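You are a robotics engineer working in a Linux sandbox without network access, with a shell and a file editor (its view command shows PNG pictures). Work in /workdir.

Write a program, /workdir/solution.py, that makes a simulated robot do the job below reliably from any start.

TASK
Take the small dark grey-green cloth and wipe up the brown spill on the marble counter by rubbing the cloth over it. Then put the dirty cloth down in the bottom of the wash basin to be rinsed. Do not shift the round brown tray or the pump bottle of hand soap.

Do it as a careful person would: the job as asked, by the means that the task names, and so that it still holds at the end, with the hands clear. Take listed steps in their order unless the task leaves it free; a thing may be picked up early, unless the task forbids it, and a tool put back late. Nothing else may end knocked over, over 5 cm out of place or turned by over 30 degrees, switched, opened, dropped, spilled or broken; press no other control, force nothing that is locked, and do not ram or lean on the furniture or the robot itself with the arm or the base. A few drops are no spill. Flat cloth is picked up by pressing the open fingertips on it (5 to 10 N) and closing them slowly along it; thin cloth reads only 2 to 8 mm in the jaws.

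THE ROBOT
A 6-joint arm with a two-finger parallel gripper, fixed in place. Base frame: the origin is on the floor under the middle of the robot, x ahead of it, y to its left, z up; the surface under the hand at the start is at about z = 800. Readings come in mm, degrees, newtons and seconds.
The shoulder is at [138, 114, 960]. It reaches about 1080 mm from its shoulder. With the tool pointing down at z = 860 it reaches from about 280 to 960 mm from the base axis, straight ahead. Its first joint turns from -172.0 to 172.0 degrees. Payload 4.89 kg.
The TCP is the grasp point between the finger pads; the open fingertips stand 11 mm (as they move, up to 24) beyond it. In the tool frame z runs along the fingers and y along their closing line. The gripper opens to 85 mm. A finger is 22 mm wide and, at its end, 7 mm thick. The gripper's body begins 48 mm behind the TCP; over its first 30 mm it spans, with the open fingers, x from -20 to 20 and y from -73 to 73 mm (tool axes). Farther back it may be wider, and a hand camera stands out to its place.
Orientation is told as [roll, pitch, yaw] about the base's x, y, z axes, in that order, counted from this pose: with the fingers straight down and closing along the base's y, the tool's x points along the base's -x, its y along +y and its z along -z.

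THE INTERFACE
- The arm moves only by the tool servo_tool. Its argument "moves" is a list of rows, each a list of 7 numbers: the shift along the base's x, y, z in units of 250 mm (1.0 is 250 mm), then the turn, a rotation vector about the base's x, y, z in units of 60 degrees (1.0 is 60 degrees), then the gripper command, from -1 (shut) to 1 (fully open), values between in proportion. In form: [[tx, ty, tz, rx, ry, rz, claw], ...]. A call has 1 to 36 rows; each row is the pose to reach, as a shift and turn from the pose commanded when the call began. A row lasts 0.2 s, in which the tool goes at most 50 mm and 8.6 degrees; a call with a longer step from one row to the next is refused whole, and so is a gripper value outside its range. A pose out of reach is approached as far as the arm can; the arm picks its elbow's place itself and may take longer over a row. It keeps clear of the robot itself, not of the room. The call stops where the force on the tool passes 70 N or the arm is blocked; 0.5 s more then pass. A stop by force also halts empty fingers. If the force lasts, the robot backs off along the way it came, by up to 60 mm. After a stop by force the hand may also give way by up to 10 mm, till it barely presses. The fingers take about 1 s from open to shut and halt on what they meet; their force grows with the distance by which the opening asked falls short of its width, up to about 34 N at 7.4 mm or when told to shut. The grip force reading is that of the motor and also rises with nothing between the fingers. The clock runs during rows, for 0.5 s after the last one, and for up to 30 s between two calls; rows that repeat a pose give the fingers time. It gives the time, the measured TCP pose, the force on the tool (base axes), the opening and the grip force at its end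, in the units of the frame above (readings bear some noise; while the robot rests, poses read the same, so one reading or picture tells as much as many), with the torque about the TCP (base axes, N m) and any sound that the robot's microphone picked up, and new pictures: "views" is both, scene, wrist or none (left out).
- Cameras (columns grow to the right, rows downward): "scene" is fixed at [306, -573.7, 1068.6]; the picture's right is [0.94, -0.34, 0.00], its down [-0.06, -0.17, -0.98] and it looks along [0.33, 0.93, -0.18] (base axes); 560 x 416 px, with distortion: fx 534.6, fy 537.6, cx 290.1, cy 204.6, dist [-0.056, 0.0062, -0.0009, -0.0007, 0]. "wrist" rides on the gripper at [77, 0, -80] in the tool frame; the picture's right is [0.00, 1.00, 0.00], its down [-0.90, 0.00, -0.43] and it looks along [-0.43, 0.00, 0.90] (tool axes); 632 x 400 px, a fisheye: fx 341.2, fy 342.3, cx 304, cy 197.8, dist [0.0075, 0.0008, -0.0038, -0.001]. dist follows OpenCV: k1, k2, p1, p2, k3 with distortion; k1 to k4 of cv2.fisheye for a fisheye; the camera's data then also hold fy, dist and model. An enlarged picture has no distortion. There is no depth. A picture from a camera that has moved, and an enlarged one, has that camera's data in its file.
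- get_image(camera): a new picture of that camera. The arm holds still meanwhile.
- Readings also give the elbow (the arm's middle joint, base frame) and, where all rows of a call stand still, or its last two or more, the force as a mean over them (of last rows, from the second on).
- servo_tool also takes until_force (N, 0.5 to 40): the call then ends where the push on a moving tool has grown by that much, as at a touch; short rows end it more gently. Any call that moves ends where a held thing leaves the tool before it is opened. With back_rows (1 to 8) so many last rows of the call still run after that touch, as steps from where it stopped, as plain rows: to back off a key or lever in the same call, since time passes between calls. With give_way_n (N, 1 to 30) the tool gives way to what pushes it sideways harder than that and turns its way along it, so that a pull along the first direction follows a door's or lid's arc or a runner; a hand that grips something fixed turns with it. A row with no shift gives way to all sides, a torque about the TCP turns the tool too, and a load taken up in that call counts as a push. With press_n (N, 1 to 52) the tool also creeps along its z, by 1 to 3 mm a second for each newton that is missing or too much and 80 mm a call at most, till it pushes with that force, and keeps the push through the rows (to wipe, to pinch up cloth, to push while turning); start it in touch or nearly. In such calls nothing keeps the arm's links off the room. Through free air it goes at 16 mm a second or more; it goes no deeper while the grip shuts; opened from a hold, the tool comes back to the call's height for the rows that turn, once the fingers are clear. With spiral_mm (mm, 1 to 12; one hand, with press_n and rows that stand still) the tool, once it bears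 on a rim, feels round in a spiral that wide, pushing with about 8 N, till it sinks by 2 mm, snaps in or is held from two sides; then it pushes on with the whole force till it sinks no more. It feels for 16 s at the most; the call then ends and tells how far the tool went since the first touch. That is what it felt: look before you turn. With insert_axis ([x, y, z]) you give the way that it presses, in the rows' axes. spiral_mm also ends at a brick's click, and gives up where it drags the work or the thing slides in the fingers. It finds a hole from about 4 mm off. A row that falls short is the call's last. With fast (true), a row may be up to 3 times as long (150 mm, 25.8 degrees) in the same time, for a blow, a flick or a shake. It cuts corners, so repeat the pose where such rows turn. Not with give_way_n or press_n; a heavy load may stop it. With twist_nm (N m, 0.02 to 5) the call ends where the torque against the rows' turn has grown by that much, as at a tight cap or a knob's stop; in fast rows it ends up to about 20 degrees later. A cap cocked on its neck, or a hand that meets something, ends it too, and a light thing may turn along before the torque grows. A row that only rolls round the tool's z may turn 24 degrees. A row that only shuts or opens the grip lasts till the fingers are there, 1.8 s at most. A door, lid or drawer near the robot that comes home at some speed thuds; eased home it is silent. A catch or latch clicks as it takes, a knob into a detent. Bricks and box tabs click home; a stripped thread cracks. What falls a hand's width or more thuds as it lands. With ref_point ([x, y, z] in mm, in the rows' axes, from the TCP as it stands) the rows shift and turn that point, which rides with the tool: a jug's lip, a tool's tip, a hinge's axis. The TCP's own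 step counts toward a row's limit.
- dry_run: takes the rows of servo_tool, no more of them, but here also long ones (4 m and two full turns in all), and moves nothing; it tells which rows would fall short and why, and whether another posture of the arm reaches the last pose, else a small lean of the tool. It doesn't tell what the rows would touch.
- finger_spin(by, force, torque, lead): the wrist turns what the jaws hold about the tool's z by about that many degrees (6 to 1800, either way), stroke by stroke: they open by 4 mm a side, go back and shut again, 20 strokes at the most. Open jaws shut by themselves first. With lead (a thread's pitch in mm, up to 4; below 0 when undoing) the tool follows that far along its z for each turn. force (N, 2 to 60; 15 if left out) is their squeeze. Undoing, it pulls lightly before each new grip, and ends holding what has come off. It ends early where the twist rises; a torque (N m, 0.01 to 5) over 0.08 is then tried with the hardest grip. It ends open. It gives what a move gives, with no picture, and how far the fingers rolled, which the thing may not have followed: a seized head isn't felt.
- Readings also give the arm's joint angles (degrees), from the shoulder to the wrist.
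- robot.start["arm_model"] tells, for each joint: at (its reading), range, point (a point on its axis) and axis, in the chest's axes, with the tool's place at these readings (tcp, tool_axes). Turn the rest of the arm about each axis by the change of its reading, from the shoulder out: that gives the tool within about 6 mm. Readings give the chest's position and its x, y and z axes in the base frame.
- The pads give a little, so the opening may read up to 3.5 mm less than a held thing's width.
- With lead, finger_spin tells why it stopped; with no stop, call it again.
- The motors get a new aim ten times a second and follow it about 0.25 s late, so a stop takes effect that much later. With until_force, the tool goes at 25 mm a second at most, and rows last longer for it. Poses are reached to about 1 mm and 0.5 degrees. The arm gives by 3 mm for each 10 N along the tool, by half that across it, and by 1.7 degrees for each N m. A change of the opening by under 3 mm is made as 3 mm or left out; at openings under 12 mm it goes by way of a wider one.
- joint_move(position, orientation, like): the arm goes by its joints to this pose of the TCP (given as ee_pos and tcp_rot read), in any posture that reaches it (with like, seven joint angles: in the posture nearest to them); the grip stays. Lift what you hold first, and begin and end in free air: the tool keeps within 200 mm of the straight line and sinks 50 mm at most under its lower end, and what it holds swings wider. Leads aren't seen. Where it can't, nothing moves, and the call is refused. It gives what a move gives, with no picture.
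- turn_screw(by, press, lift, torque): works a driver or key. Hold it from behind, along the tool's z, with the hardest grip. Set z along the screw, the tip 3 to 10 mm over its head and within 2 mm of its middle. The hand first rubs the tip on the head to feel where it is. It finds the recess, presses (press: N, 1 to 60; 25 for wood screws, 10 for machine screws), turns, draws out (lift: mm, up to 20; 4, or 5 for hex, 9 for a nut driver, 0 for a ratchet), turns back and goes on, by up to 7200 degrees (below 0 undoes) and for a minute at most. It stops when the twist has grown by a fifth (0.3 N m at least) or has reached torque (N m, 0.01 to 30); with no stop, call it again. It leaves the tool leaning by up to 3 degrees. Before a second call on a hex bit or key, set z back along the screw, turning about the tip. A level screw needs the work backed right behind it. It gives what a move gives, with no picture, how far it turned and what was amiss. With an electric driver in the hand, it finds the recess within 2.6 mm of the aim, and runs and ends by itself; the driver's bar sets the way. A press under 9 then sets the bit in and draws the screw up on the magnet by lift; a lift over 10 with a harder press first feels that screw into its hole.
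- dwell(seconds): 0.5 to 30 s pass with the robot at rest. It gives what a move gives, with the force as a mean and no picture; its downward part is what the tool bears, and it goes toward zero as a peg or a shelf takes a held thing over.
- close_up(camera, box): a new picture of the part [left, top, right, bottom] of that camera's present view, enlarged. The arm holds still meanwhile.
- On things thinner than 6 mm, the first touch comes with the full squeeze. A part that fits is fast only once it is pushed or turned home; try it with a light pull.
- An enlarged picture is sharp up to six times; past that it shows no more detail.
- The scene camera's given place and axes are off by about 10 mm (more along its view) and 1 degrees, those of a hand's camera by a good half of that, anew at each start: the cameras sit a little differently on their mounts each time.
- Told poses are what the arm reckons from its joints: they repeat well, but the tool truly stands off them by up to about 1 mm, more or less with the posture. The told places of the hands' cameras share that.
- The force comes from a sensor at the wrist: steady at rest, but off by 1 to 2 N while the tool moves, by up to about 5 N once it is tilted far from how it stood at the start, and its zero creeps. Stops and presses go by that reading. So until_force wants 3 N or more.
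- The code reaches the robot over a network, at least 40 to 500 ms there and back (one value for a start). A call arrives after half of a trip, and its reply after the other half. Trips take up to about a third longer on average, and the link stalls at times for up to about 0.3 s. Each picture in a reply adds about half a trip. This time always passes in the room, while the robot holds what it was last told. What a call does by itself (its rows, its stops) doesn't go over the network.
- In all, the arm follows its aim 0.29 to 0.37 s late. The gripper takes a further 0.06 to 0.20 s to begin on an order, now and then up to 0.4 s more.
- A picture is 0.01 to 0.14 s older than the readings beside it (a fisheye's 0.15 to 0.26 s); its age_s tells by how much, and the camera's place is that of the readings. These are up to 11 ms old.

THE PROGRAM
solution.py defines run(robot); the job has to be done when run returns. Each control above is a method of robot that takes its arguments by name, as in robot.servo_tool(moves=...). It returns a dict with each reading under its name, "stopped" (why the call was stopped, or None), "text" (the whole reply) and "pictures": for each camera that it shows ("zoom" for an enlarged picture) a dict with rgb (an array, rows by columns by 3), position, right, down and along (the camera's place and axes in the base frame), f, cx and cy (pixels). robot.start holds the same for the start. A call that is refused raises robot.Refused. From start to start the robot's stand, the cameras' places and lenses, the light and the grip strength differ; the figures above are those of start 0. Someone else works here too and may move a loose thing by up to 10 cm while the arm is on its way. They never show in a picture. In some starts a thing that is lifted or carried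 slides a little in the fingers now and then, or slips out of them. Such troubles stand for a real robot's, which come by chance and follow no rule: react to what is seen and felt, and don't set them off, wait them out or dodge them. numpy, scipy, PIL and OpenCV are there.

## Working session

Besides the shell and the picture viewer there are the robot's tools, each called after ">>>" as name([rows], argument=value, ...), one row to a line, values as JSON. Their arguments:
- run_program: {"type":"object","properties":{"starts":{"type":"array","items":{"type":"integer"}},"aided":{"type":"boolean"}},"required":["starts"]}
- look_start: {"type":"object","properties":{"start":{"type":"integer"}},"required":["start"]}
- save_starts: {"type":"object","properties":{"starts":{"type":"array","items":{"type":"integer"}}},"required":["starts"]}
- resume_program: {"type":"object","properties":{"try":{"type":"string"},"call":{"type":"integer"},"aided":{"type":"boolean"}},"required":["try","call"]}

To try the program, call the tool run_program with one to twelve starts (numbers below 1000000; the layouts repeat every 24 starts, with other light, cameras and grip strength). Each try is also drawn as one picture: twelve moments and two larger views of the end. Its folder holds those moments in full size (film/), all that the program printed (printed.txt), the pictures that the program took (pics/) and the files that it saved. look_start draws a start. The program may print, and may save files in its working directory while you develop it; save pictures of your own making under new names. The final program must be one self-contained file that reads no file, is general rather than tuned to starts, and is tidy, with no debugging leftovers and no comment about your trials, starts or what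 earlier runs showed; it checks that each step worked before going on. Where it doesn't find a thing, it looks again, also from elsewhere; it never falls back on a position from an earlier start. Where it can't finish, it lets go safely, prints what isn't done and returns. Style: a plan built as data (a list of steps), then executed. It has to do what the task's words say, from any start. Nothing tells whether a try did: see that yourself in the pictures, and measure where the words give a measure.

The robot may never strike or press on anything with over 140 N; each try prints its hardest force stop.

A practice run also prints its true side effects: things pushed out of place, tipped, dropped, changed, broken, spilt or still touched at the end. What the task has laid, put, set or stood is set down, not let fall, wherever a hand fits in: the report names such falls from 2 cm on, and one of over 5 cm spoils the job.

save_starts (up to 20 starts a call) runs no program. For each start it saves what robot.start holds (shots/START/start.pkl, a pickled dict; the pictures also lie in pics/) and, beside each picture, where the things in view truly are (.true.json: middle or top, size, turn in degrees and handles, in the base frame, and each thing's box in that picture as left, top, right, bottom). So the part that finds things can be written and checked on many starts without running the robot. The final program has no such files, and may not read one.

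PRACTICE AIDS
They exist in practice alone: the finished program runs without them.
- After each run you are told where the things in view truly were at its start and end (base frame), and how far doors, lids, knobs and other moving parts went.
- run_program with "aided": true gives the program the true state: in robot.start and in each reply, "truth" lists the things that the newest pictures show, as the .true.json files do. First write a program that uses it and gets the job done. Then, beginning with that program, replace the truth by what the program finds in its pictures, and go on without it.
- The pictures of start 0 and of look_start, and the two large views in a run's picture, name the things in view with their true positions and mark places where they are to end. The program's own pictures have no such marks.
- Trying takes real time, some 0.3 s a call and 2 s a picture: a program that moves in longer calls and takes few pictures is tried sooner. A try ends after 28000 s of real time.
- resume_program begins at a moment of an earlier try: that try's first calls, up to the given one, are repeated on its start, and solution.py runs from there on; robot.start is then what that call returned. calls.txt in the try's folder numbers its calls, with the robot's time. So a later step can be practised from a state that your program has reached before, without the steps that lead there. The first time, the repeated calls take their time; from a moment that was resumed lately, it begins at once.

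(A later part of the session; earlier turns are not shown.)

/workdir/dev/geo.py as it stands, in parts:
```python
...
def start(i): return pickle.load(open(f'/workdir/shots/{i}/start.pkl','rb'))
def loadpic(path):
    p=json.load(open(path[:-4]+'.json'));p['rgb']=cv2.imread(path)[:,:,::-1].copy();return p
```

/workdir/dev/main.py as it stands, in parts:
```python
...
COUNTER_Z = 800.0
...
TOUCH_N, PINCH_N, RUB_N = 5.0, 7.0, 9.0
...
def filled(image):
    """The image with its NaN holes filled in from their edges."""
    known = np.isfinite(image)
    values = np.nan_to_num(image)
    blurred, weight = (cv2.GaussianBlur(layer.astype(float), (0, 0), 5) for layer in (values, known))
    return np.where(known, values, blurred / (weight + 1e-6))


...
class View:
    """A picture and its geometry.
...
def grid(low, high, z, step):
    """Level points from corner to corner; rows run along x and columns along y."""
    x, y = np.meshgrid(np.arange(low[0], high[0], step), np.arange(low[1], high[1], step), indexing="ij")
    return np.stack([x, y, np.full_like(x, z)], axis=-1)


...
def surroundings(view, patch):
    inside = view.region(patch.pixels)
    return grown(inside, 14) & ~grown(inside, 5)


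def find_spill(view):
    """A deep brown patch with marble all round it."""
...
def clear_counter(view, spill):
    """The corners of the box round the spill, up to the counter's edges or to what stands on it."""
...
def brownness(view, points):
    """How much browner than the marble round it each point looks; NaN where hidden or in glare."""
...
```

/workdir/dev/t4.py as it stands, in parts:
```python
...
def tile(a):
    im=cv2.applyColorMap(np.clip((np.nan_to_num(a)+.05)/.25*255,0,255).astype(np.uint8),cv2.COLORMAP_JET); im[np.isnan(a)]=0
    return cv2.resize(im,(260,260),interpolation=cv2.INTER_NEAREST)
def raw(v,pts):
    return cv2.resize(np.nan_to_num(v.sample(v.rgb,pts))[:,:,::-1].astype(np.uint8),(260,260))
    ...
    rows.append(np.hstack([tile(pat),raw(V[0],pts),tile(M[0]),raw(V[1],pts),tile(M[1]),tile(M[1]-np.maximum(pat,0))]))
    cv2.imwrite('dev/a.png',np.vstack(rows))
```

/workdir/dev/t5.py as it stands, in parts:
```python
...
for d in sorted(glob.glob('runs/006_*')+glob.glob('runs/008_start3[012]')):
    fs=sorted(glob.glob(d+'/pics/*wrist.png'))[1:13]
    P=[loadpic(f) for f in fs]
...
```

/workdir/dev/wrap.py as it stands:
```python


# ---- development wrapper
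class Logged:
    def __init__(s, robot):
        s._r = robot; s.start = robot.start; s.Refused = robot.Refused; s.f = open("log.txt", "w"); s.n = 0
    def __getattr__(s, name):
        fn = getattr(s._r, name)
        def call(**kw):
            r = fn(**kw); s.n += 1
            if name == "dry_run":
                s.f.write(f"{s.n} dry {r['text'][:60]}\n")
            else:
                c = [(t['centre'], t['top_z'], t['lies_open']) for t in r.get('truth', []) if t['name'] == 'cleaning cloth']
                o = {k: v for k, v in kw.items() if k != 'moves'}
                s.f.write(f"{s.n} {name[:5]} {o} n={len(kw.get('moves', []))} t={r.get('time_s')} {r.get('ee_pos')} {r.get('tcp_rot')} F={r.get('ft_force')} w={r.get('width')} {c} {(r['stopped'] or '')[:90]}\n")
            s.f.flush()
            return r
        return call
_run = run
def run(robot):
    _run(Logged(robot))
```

>>> run_program(starts=[31,32,34,35,36,37,38,39], aided=true)

```text
start 31: the program ran to its end; ended at 108 s after 44 calls; force stops 0; side effects: none; picture: runs/010_start31/film.png
truly, at the start (base frame, mm): cleaning cloth middle [770.0, 441.0, 814.0], its own corners [[720.0, 498.0, 816.0], [723.0, 506.0, 821.0], [803.0, 502.0, 806.0], [804.0, 491.0, 805.0]], 18% lying open; wash basin top [770.0, 73.0, 648.0], turned -90.0 degrees; left towel ring middle [404.0, 394.0, 657.0], turned to 0.0 degrees (shut 0.0, open 90.0)
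truly, at the end (base frame, mm): cleaning cloth middle [774.0, 63.0, 665.0], its own corners [[724.0, 103.0, 660.0], [733.0, 112.0, 655.0], [804.0, 87.0, 643.0], [797.0, 84.0, 643.0]], 13% lying open; wash basin top [770.0, 73.0, 648.0], turned -90.0 degrees; tap lever middle [901.0, 252.0, 931.0], turned to -0.0 degrees (shut 0.0, open 25.0); pop-up waste middle [832.0, 66.0, 646.0], slid to -0.0 (shut 0.0, open 11.0); round tray middle [830.0, 445.0, 812.0], turned -90.0 degrees; pump collar middle [865.0, 470.0, 883.0], turned -68.0 degrees; hand soap bottle middle [865.0, 470.0, 871.0], turned -68.0 degrees
truly, parts that move: left towel ring turns from 0 (shut) to 90 (open) degrees: 0 at the start, 0 to 0 on the way, 0 at the end; tap lever turns from 0 (shut) to 25 (open) degrees: -0 at the start, -0 to -0 on the way, -0 at the end; rust remover trigger turns from 0 (shut) to 20 (open) degrees: -0 at the start, -0 to -0 on the way, -0 at the end; soap pump slides from 0 (shut) to 12 (open) mm: -0 at the start, -0 to -0 on the way, -0 at the end; tap temperature swivel turns from -40 (shut) to 40 (open) degrees: 14 at the start, 14 to 14 on the way, 14 at the end; pop-up waste slides from 0 (shut) to 11 (open) mm: -0 at the start, -0 to -0 on the way, -0 at the end
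Done.

start 32: the program ran to its end; ended at 95 s after 44 calls; force stops 0; side effects: none; picture: runs/010_start32/film.png
truly, at the start (base frame, mm): cleaning cloth middle [770.0, 491.0, 814.0], its own corners [[720.0, 548.0, 816.0], [723.0, 556.0, 821.0], [803.0, 552.0, 806.0], [804.0, 541.0, 805.0]], 18% lying open; wash basin top [770.0, 123.0, 648.0], turned -90.0 degrees; rust remover trigger middle [533.0, -249.0, 1025.0], turned to -0.0 degrees (shut 0.0, open 20.0); rust remover middle [525.0, -285.0, 935.0], turned -102.0 degrees; surface cleaner trigger middle [561.0, -385.0, 1025.0], turned to -0.0 degrees (shut 0.0, open 20.0); sponge middle [670.0, -330.0, 816.0]; surface cleaner middle [550.0, -420.0, 935.0], turned -108.0 degrees; nail brush middle [800.0, -340.0, 817.0], turned -75.0 degrees; glass cleaner trigger middle [569.0, -529.0, 1025.0], turned to -0.0 degrees (shut 0.0, open 20.0)
truly, at the end (base frame, mm): cleaning cloth middle [778.0, 122.0, 665.0], its own corners [[734.0, 161.0, 661.0], [739.0, 166.0, 651.0], [804.0, 145.0, 643.0], [807.0, 134.0, 647.0]], 12% lying open; tap lever middle [901.0, 302.0, 931.0], turned to -0.0 degrees (shut 0.0, open 25.0); pop-up waste middle [832.0, 116.0, 646.0], slid to -0.0 (shut 0.0, open 11.0); round tray middle [830.0, 495.0, 812.0], turned -90.0 degrees; pump collar middle [865.0, 520.0, 883.0], turned -68.0 degrees; soap pump middle [864.0, 522.0, 980.0], slid to -0.0 (shut 0.0, open 12.0); hand soap bottle middle [865.0, 520.0, 871.0], turned -68.0 degrees; rust remover trigger middle [533.0, -249.0, 1025.0], turned to -0.0 degrees (shut 0.0, open 20.0)
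truly, parts that move: rust remover trigger turns from 0 (shut) to 20 (open) degrees: -0 at the start, -0 to -0 on the way, -0 at the end; surface cleaner trigger turns from 0 (shut) to 20 (open) degrees: -0 at the start, -0 to -0 on the way, -0 at the end; glass cleaner trigger turns from 0 (shut) to 20 (open) degrees: -0 at the start, -0 to -0 on the way, -0 at the end; tap lever turns from 0 (shut) to 25 (open) degrees: -0 at the start, -0 to -0 on the way, -0 at the end; soap pump slides from 0 (shut) to 12 (open) mm: -0 at the start, -0 to -0 on the way, -0 at the end; left towel ring turns from 0 (shut) to 90 (open) degrees: 0 at the start, 0 to 0 on the way, 0 at the end; tap temperature swivel turns from -40 (shut) to 40 (open) degrees: 14 at the start, 14 to 14 on the way, 14 at the end; pop-up waste slides from 0 (shut) to 11 (open) mm: -0 at the start, -0 to -0 on the way, -0 at the end
Done.

start 34: the program ran to its end; ended at 92 s after 44 calls; force stops 0; side effects: none; picture: runs/010_start34/film.png
truly, at the start (base frame, mm): cleaning cloth middle [770.0, 441.0, 814.0], its own corners [[720.0, 498.0, 816.0], [723.0, 506.0, 821.0], [803.0, 502.0, 806.0], [804.0, 491.0, 805.0]], 18% lying open; wash basin top [770.0, 73.0, 648.0], turned -90.0 degrees
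truly, at the end (base frame, mm): cleaning cloth middle [775.0, 55.0, 665.0], its own corners [[724.0, 95.0, 658.0], [736.0, 104.0, 652.0], [807.0, 76.0, 644.0], [799.0, 74.0, 643.0]], 13% lying open; wash basin top [770.0, 73.0, 648.0], turned -90.0 degrees; tap lever middle [901.0, 252.0, 931.0], turned to -0.0 degrees (shut 0.0, open 25.0); pop-up waste middle [832.0, 66.0, 646.0], slid to -0.0 (shut 0.0, open 11.0); round tray middle [830.0, 445.0, 812.0], turned -90.0 degrees; pump collar middle [865.0, 470.0, 883.0], turned -68.0 degrees; soap pump middle [864.0, 472.0, 980.0], slid to -0.0 (shut 0.0, open 12.0); rust remover trigger middle [533.0, -299.0, 1025.0], turned to -0.0 degrees (shut 0.0, open 20.0); hand soap bottle middle [865.0, 470.0, 871.0], turned -68.0 degrees
truly, parts that move: tap lever turns from 0 (shut) to 25 (open) degrees: -0 at the start, -0 to -0 on the way, -0 at the end; rust remover trigger turns from 0 (shut) to 20 (open) degrees: -0 at the start, -0 to -0 on the way, -0 at the end; soap pump slides from 0 (shut) to 12 (open) mm: -0 at the start, -0 to -0 on the way, -0 at the end; left towel ring turns from 0 (shut) to 90 (open) degrees: 0 at the start, 0 to 0 on the way, 0 at the end; tap temperature swivel turns from -40 (shut) to 40 (open) degrees: 14 at the start, 14 to 14 on the way, 14 at the end; pop-up waste slides from 0 (shut) to 11 (open) mm: -0 at the start, -0 to -0 on the way, -0 at the end
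Done.

start 35: the program ran to its end; ended at 90 s after 44 calls; force stops 0; side effects: none; picture: runs/010_start35/film.png
truly, at the start (base frame, mm): cleaning cloth middle [770.0, 491.0, 814.0], its own corners [[720.0, 548.0, 816.0], [723.0, 556.0, 821.0], [803.0, 552.0, 806.0], [804.0, 541.0, 805.0]], 18% lying open; wash basin top [770.0, 123.0, 648.0], turned -90.0 degrees; soap pump middle [864.0, 522.0, 980.0], slid to -0.0 (shut 0.0, open 12.0); tap lever middle [901.0, 302.0, 931.0], turned to -0.0 degrees (shut 0.0, open 25.0); pump collar middle [865.0, 520.0, 883.0], turned -68.0 degrees
truly, at the end (base frame, mm): cleaning cloth middle [777.0, 116.0, 663.0], its own corners [[729.0, 158.0, 667.0], [736.0, 167.0, 660.0], [801.0, 135.0, 643.0], [800.0, 133.0, 643.0]], 14% lying open; wash basin top [770.0, 123.0, 648.0], turned -90.0 degrees; tap lever middle [901.0, 302.0, 931.0], turned to -0.0 degrees (shut 0.0, open 25.0); pop-up waste middle [832.0, 116.0, 646.0], slid to -0.0 (shut 0.0, open 11.0); round tray middle [830.0, 495.0, 812.0], turned -90.0 degrees; pump collar middle [865.0, 520.0, 883.0], turned -68.0 degrees; soap pump middle [864.0, 522.0, 980.0], slid to -0.0 (shut 0.0, open 12.0); hand soap bottle middle [865.0, 520.0, 871.0], turned -68.0 degrees; rust remover trigger middle [533.0, -249.0, 1025.0], turned to -0.0 degrees (shut 0.0, open 20.0)
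truly, parts that move: soap pump slides from 0 (shut) to 12 (open) mm: -0 at the start, -0 to -0 on the way, -0 at the end; tap lever turns from 0 (shut) to 25 (open) degrees: -0 at the start, -0 to -0 on the way, -0 at the end; rust remover trigger turns from 0 (shut) to 20 (open) degrees: -0 at the start, -0 to -0 on the way, -0 at the end; left towel ring turns from 0 (shut) to 90 (open) degrees: 0 at the start, 0 to 0 on the way, 0 at the end; tap temperature swivel turns from -40 (shut) to 40 (open) degrees: 14 at the start, 14 to 14 on the way, 14 at the end; pop-up waste slides from 0 (shut) to 11 (open) mm: -0 at the start, -0 to -0 on the way, -0 at the end
Done.

start 36: the program ran to its end; ended at 103 s after 44 calls; force stops 0; side effects: none; picture: runs/010_start36/film.png
truly, at the start (base frame, mm): cleaning cloth middle [770.0, 441.0, 814.0], its own corners [[720.0, 498.0, 816.0], [723.0, 506.0, 821.0], [803.0, 502.0, 806.0], [804.0, 491.0, 805.0]], 18% lying open; wash basin top [770.0, 73.0, 648.0], turned -90.0 degrees; left towel ring middle [404.0, 394.0, 657.0], turned to 0.0 degrees (shut 0.0, open 90.0)
truly, at the end (base frame, mm): cleaning cloth middle [779.0, 70.0, 663.0], its own corners [[731.0, 110.0, 665.0], [735.0, 113.0, 655.0], [805.0, 102.0, 644.0], [802.0, 95.0, 646.0]], 12% lying open; wash basin top [770.0, 73.0, 648.0], turned -90.0 degrees; tap lever middle [901.0, 252.0, 931.0], turned to -0.0 degrees (shut 0.0, open 25.0); pop-up waste middle [832.0, 66.0, 646.0], slid to -0.0 (shut 0.0, open 11.0); round tray middle [830.0, 445.0, 812.0], turned -90.0 degrees; pump collar middle [865.0, 470.0, 883.0], turned -68.0 degrees; soap pump middle [864.0, 472.0, 980.0], slid to -0.0 (shut 0.0, open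 12.0); hand soap bottle middle [865.0, 470.0, 871.0], turned -68.0 degrees; rust remover trigger middle [533.0, -299.0, 1025.0], turned to -0.0 degrees (shut 0.0, open 20.0)
truly, parts that move: left towel ring turns from 0 (shut) to 90 (open) degrees: 0 at the start, 0 to 0 on the way, 0 at the end; tap lever turns from 0 (shut) to 25 (open) degrees: -0 at the start, -0 to -0 on the way, -0 at the end; rust remover trigger turns from 0 (shut) to 20 (open) degrees: -0 at the start, -0 to -0 on the way, -0 at the end; soap pump slides from 0 (shut) to 12 (open) mm: -0 at the start, -0 to -0 on the way, -0 at the end; tap temperature swivel turns from -40 (shut) to 40 (open) degrees: 14 at the start, 14 to 14 on the way, 14 at the end; pop-up waste slides from 0 (shut) to 11 (open) mm: -0 at the start, -0 to -0 on the way, -0 at the end
Done.

start 37: the program ran to its end; ended at 85 s after 44 calls; force stops 0; side effects: none; picture: runs/010_start37/film.png
truly, at the start (base frame, mm): cleaning cloth middle [770.0, 491.0, 814.0], its own corners [[720.0, 548.0, 816.0], [723.0, 556.0, 821.0], [803.0, 552.0, 806.0], [804.0, 541.0, 805.0]], 18% lying open; wash basin top [770.0, 123.0, 648.0], turned -90.0 degrees; left towel ring middle [404.0, 444.0, 657.0], turned to 0.0 degrees (shut 0.0, open 90.0)
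truly, at the end (base frame, mm): cleaning cloth middle [771.0, 109.0, 666.0], its own corners [[722.0, 148.0, 658.0], [728.0, 155.0, 655.0], [806.0, 126.0, 644.0], [799.0, 123.0, 643.0]], 12% lying open; wash basin top [770.0, 123.0, 648.0], turned -90.0 degrees; tap lever middle [901.0, 302.0, 931.0], turned to -0.0 degrees (shut 0.0, open 25.0); pop-up waste middle [832.0, 116.0, 646.0], slid to -0.0 (shut 0.0, open 11.0); round tray middle [830.0, 495.0, 812.0], turned -90.0 degrees; rust remover trigger middle [533.0, -249.0, 1025.0], turned to -0.0 degrees (shut 0.0, open 20.0); pump collar middle [865.0, 520.0, 883.0], turned -68.0 degrees; soap pump middle [864.0, 522.0, 980.0], slid to -0.0 (shut 0.0, open 12.0); hand soap bottle middle [865.0, 520.0, 871.0], turned -68.0 degrees
truly, parts that move: left towel ring turns from 0 (shut) to 90 (open) degrees: 0 at the start, 0 to 0 on the way, 0 at the end; rust remover trigger turns from 0 (shut) to 20 (open) degrees: -0 at the start, -0 to -0 on the way, -0 at the end; tap lever turns from 0 (shut) to 25 (open) degrees: -0 at the start, -0 to -0 on the way, -0 at the end; soap pump slides from 0 (shut) to 12 (open) mm: -0 at the start, -0 to -0 on the way, -0 at the end; tap temperature swivel turns from -40 (shut) to 40 (open) degrees: 14 at the start, 14 to 14 on the way, 14 at the end; pop-up waste slides from 0 (shut) to 11 (open) mm: -0 at the start, -0 to -0 on the way, -0 at the end
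Done.

start 38: the program ran to its end; ended at 86 s after 44 calls; force stops 0; side effects: none; picture: runs/010_start38/film.png
truly, at the start (base frame, mm): cleaning cloth middle [770.0, 441.0, 814.0], its own corners [[720.0, 498.0, 816.0], [723.0, 506.0, 821.0], [803.0, 502.0, 806.0], [804.0, 491.0, 805.0]], 18% lying open; wash basin top [770.0, 73.0, 648.0], turned -90.0 degrees; rust remover trigger middle [533.0, -299.0, 1025.0], turned to -0.0 degrees (shut 0.0, open 20.0); rust remover middle [525.0, -335.0, 935.0], turned -102.0 degrees; tap lever middle [901.0, 252.0, 931.0], turned to -0.0 degrees (shut 0.0, open 25.0)
truly, at the end (base frame, mm): cleaning cloth middle [781.0, 73.0, 665.0], its own corners [[738.0, 113.0, 660.0], [743.0, 117.0, 651.0], [808.0, 86.0, 643.0], [812.0, 85.0, 644.0]], 12% lying open; tap lever middle [901.0, 252.0, 931.0], turned to -0.0 degrees (shut 0.0, open 25.0); tap temperature swivel middle [912.0, 278.0, 923.0], turned to 14.0 degrees (shut -40.0, open 40.0); pop-up waste middle [832.0, 66.0, 646.0], slid to -0.0 (shut 0.0, open 11.0); round tray middle [830.0, 445.0, 812.0], turned -90.0 degrees; pump collar middle [865.0, 470.0, 883.0], turned -68.0 degrees; soap pump middle [864.0, 472.0, 980.0], slid to -0.0 (shut 0.0, open 12.0); hand soap bottle middle [865.0, 470.0, 871.0], turned -68.0 degrees; rust remover trigger middle [533.0, -299.0, 1025.0], turned to -0.0 degrees (shut 0.0, open 20.0)
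truly, parts that move: rust remover trigger turns from 0 (shut) to 20 (open) degrees: -0 at the start, -0 to -0 on the way, -0 at the end; tap lever turns from 0 (shut) to 25 (open) degrees: -0 at the start, -0 to -0 on the way, -0 at the end; tap temperature swivel turns from -40 (shut) to 40 (open) degrees: 14 at the start, 14 to 14 on the way, 14 at the end; soap pump slides from 0 (shut) to 12 (open) mm: -0 at the start, -0 to -0 on the way, -0 at the end; left towel ring turns from 0 (shut) to 90 (open) degrees: 0 at the start, 0 to 0 on the way, 0 at the end; pop-up waste slides from 0 (shut) to 11 (open) mm: -0 at the start, -0 to -0 on the way, -0 at the end
Done.

start 39: the program ran to its end; ended at 82 s after 44 calls; force stops 0; side effects: none; picture: runs/010_start39/film.png
truly, at the start (base frame, mm): cleaning cloth middle [770.0, 491.0, 814.0], its own corners [[720.0, 548.0, 816.0], [723.0, 556.0, 821.0], [803.0, 552.0, 806.0], [804.0, 541.0, 805.0]], 18% lying open; wash basin top [770.0, 123.0, 648.0], turned -90.0 degrees; tap lever middle [901.0, 302.0, 931.0], turned to -0.0 degrees (shut 0.0, open 25.0); tap temperature swivel middle [912.0, 328.0, 923.0], turned to 14.0 degrees (shut -40.0, open 40.0); soap pump middle [864.0, 522.0, 980.0], slid to -0.0 (shut 0.0, open 12.0); rust remover trigger middle [533.0, -249.0, 1025.0], turned to -0.0 degrees (shut 0.0, open 20.0); pump collar middle [865.0, 520.0, 883.0], turned -68.0 degrees; round tray middle [831.0, 495.0, 812.0], turned -90.0 degrees
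truly, at the end (base frame, mm): cleaning cloth middle [775.0, 106.0, 664.0], its own corners [[722.0, 145.0, 659.0], [730.0, 154.0, 654.0], [801.0, 123.0, 643.0], [792.0, 122.0, 643.0]], 13% lying open; wash basin top [770.0, 123.0, 648.0], turned -90.0 degrees; tap lever middle [901.0, 302.0, 931.0], turned to -0.0 degrees (shut 0.0, open 25.0); pop-up waste middle [832.0, 116.0, 646.0], slid to -0.0 (shut 0.0, open 11.0); round tray middle [831.0, 495.0, 812.0], turned -90.0 degrees; rust remover trigger middle [533.0, -249.0, 1025.0], turned to -0.0 degrees (shut 0.0, open 20.0); pump collar middle [865.0, 520.0, 883.0], turned -68.0 degrees; soap pump middle [864.0, 522.0, 980.0], slid to -0.0 (shut 0.0, open 12.0); hand soap bottle middle [865.0, 520.0, 871.0], turned -68.0 degrees
truly, parts that move: tap lever turns from 0 (shut) to 25 (open) degrees: -0 at the start, -0 to -0 on the way, -0 at the end; tap temperature swivel turns from -40 (shut) to 40 (open) degrees: 14 at the start, 14 to 14 on the way, 14 at the end; soap pump slides from 0 (shut) to 12 (open) mm: -0 at the start, -0 to -0 on the way, -0 at the end; rust remover trigger turns from 0 (shut) to 20 (open) degrees: -0 at the start, -0 to -0 on the way, -0 at the end; left towel ring turns from 0 (shut) to 90 (open) degrees: 0 at the start, 0 to 0 on the way, 0 at the end; pop-up waste slides from 0 (shut) to 11 (open) mm: -0 at the start, -0 to -0 on the way, -0 at the end
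Done.
```

```bash
cd /workdir && cat > dev/rev.py <<'E'
import sys;sys.path.insert(0,'dev')
from geo import loadpic
from main import *
from t4 import tile,raw
import glob,re,os
np.set_printoptions(precision=0,suppress=True)
rows=[]
N=190
def rs(im,w=N): return cv2.resize(im,(w,N),interpolation=cv2.INTER_AREA)
for d in sorted(glob.glob(f'runs/{sys.argv[1]}_start*')):
    fs=sorted(glob.glob(d+'/pics/*wrist.png'))[1:]
    P=[loadpic(f) for f in fs]
    v=View(P[0]); sp=find_spill(v); m=np.median(v.rgb[surroundings(v,sp)],axis=0)
    V=[View(p,m) for p in P]
    i0=min(range(min(6,len(V))),key=lambda i:np.linalg.norm(V[i].origin-sp.centre))
    v=V[i0]; sp=find_spill(v); low,high=clear_counter(v,sp)
    pts=grid(np.maximum(sp.outline.min(axis=0)-35,low+12),np.minimum(sp.outline.max(axis=0)+35,high-12),COUNTER_Z,2.0)
    pat=np.maximum(filled(brownness(v,pts)),0)
    insp=[x for x in V[i0+3:] if x.origin[0]<sp.centre[0]+20 and x.origin[1]>sp.centre[1]-170][-2:]
    M=[brownness(x,pts)-pat for x in insp]; st=np.fmin.reduce(M)
    inside=np.array([[cv2.pointPolygonTest(sp.outline,(float(p[0]),float(p[1])),False)>0 for p in r] for r in pts])
    print(d[5:],len(P),'seen %.2f  mean in %.3f out %.3f p99 %.3f'%(np.isfinite(st).mean(),np.nanmean(st[inside]),np.nanmean(st[~inside]),np.nanpercentile(st,99)))
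    g=lambda im:(255*(im/255.)**.75).astype(np.uint8)
    last=g(P[-1]['rgb'][20:260,170:450,::-1])
    r=np.hstack([rs(g(raw(v,pts))),rs(g(raw(insp[-1],pts))),rs(tile(st)),rs(last,222)]).copy()
    cv2.putText(r,d.split('start')[1],(5,20),0,.7,(0,255,255),2); rows.append(r)
if len(rows)%2: rows.append(rows[0]*0)
cv2.imwrite('dev/a.png',np.vstack([np.hstack(rows[i:i+2]) for i in range(0,len(rows),2)]))
E
python3 dev/rev.py 010; for s in 31 32 34 35 36 37 38 39; do echo $s $(grep "press_n': 7" runs/010_start$s/log.txt | sed 's/.*t=//' | cut -c1-120) '|' $(grep "until_force': 4" runs/010_start$s/log.txt | sed 's/.*t=//' | cut -c1-125); done
```

```text
31 40.5 [768.7, 439.3, 838.2] [0.0, -15.4, 5.9] F=[-0.3, -0.6, 8.3] w=15.2 [([774.0, 442.0, 821.0], 851.0, 0.09)] | 95.6 [775.9, 74.5, 685.4] [0.0, 0.0, -0.2] F=[0.5, -0.5, 1.6] w=14.9 [([774.0, 75.0, 665.0], 701.0, 0.09)] stopped in row 16:
32 33.3 [768.0, 497.1, 838.0] [-0.5, -15.1, 6.6] F=[0.2, -2.6, 7.1] w=18.2 [([774.0, 493.0, 821.0], 851.0, 0.1)] | 84.4 [777.2, 123.1, 682.0] [-0.2, 0.0, 0.1] F=[0.3, 0.4, 2.1] w=17.5 [([777.0, 121.0, 663.0], 698.0, 0.09)] stopped in row 17
34 32.0 [769.8, 439.6, 838.4] [0.3, -15.1, 6.8] F=[-0.6, -0.2, 7.8] w=15.5 [([773.0, 442.0, 821.0], 850.0, 0.09)] | 81.8 [777.4, 63.6, 684.4] [-0.2, 0.0, -0.1] F=[1.0, -0.4, 1.6] w=15.1 [([775.0, 64.0, 665.0], 699.0, 0.09)] stopped in row 17
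35 31.1 [763.1, 494.1, 838.6] [0.2, -15.0, 6.7] F=[0.3, 1.0, 7.5] w=16.1 [([774.0, 494.0, 820.0], 851.0, 0.1)] | 79.5 [771.4, 124.9, 683.2] [0.2, 0.0, -0.2] F=[-0.4, 0.3, 2.2] w=15.6 [([776.0, 124.0, 662.0], 700.0, 0.09)] stopped in row 1
36 38.3 [760.7, 443.7, 838.1] [0.0, -15.3, 5.8] F=[-1.0, -1.6, 7.1] w=16.7 [([775.0, 444.0, 820.0], 850.0, 0.1)] | 91.4 [771.2, 75.2, 682.0] [0.1, -0.3, 0.3] F=[1.2, -0.9, 2.1] w=16.4 [([778.0, 75.0, 661.0], 698.0, 0.1)] stopped in row 16:
37 28.3 [767.6, 488.8, 839.8] [0.3, -15.3, 6.9] F=[0.0, -0.7, 6.6] w=16.3 [([774.0, 491.0, 821.0], 850.0, 0.1)] | 75.0 [773.4, 112.3, 685.7] [0.0, 0.2, 0.1] F=[0.1, -0.6, 1.9] w=16.0 [([772.0, 113.0, 664.0], 700.0, 0.09)] stopped in row 16
38 29.5 [766.4, 447.0, 838.0] [0.0, -15.5, 6.4] F=[1.1, -1.5, 7.8] w=16.8 [([774.0, 443.0, 821.0], 851.0, 0.1)] | 76.4 [778.9, 73.9, 683.0] [-0.1, 0.0, 0.0] F=[1.2, 0.2, 2.2] w=16.5 [([779.0, 71.0, 664.0], 700.0, 0.09)] stopped in row 16:
39 26.9 [764.3, 486.7, 839.0] [0.0, -15.7, 6.2] F=[-1.1, 0.0, 8.3] w=15.6 [([775.0, 491.0, 820.0], 851.0, 0.1)] | 72.8 [771.6, 112.1, 685.6] [-0.3, -0.1, 0.1] F=[0.7, -0.6, 2.5] w=15.3 [([775.0, 113.0, 664.0], 702.0, 0.09)] stopped in rowTraceback (most recent call last):
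  File "/workdir/dev/rev.py", line 16, in <module>
    v=V[i0]; sp=find_spill(v); low,high=clear_counter(v,sp)
                                        ~~~~~~~~~~~~~^^^^^^
  File "/workdir/dev/main.py", line 315, in clear_counter
    points = grid(spill.centre - reach, spill.centre + reach, COUNTER_Z, step)
                  ^^^^^^^^^^^^
AttributeError: 'NoneType' object has no attribute 'centre'
```

View /workdir/dev/a.png

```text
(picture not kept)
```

View /workdir/runs/010_start39/film.png

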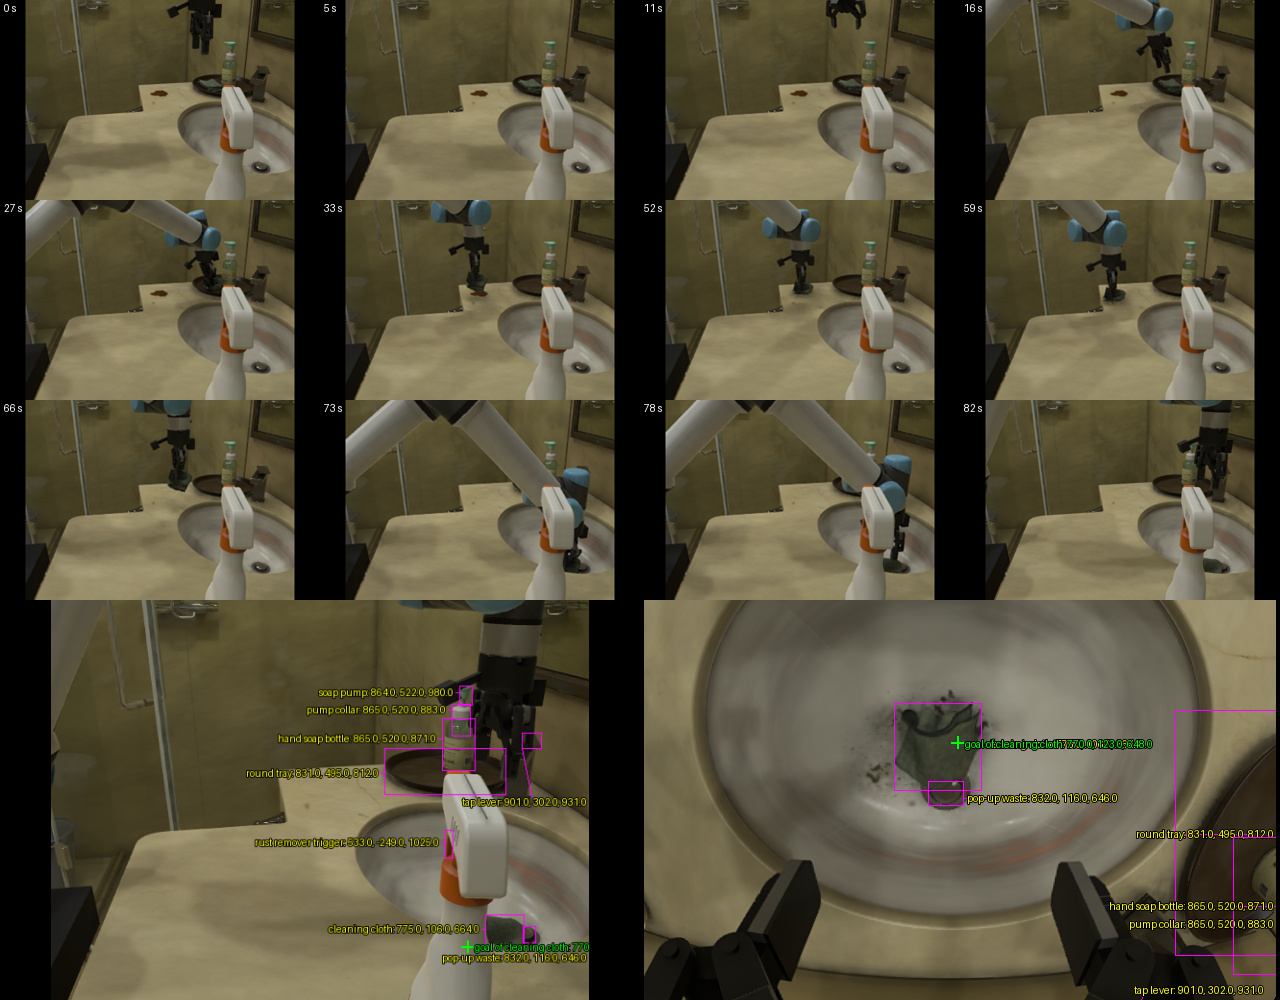

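```bash
cd /workdir && sed -i 's/i0=min(range(min(6,len(V))),/i0=min([i for i in range(min(6,len(V))) if find_spill(V[i])],/' dev/rev.py && python3 dev/rev.py 010
```

```text
010_start31 10 seen 0.98  mean in -0.003 out -0.015 p99 0.026
010_start32 10 seen 0.98  mean in 0.002 out -0.018 p99 0.026
010_start34 10 seen 0.98  mean in 0.002 out -0.017 p99 0.026
010_start35 10 seen 1.00  mean in 0.001 out -0.019 p99 0.027
010_start36 10 seen 0.99  mean in 0.004 out -0.018 p99 0.025
010_start37 10 seen 0.99  mean in 0.004 out -0.015 p99 0.031
010_start38 10 seen 0.98  mean in 0.005 out -0.016 p99 0.029
010_start39 10 seen 0.99  mean in 0.004 out -0.017 p99 0.032
```

View /workdir/dev/a.png

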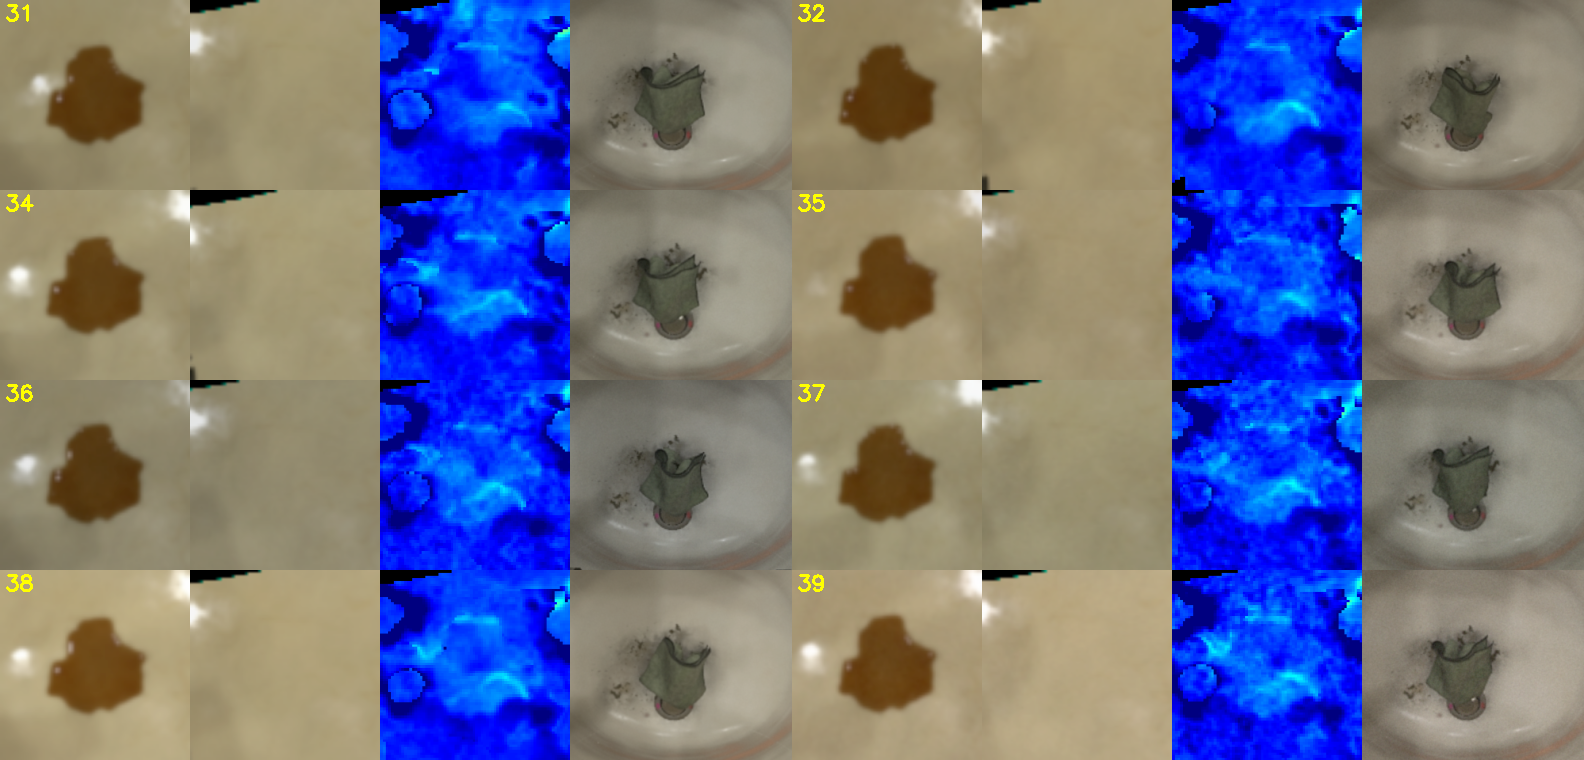

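```bash
cd /workdir && python3 - <<'E'
import sys;sys.path.insert(0,'dev')
from geo import start
keys={tuple(round(v) for v in start(s)['ee_pos']):s for s in list(range(0,30))+list(range(34,53))}
open('dev/fault.py','w').write('''

KEYS = %r
# start: list of (pinch number, servo call after that pinch, fraction of rows)
FAULTS = {40: [(1, 3, .35)], 41: [(1, 3, .85)], 42: [(1, 10, 1)], 43: [(1, 12, .8)], 44: [(1, 5, .5)],
          45: [(1, 2, 1)], 46: [(1, 12, .15)], 47: 'drag', 50: [(1, 11, 1)], 51: [(1, 3, .6)], 52: [(1, 9, 1)]}
class Faulty:
    def __init__(s, robot):
        s._r = robot; s.start = robot.start; s.Refused = robot.Refused; s.pinch = 0; s.k = 0
        s.fault = FAULTS.get(KEYS.get(tuple(round(v) for v in robot.start['ee_pos'])), [])
    def __getattr__(s, name):
        return getattr(s._r, name)
    def servo_tool(s, **kw):
        s.k += 1
        if kw.get('press_n') == PINCH_N:
            s.pinch += 1; s.k = 0
            if s.fault == 'drag' and s.pinch == 1:
                s._r.servo_tool(moves=[[0,0,0,0,0,0,1]]*3+[[-k*5/250,-k*2/250,0,0,0,0,1] for k in range(1,19)], press_n=6)
                s._r.servo_tool(moves=[[0,0,k*20/250,0,0,0,1] for k in range(1,4)])
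                return s._r.servo_tool(moves=[[0,0,0,0,0,0,-1]]*7)
        if s.fault != 'drag':
            for p, k, f in s.fault:
                if (p, k) == (s.pinch, s.k):
                    rows = kw['moves']; kw['moves'] = rows[:max(1, round(len(rows) * f))]
                    s._r.servo_tool(**kw)
                    s._r.servo_tool(moves=[[0,0,0,0,0,0,.6]]*6)
                    if 'press_n' in kw: s._r.servo_tool(moves=[[0,0,k*20/250,0,0,0,.6] for k in range(1,4)])
                    r = s._r.servo_tool(moves=[[0,0,0,0,0,0,-1]]*6); r['stopped'] = 'staged drop'
                    return r
        return s._r.servo_tool(**kw)
def run(robot):
    _run(Faulty(Logged(robot)))
''' % keys)
E
cat dev/main.py dev/wrap.py dev/fault.py > solution.py
```

```text
(no output)
```

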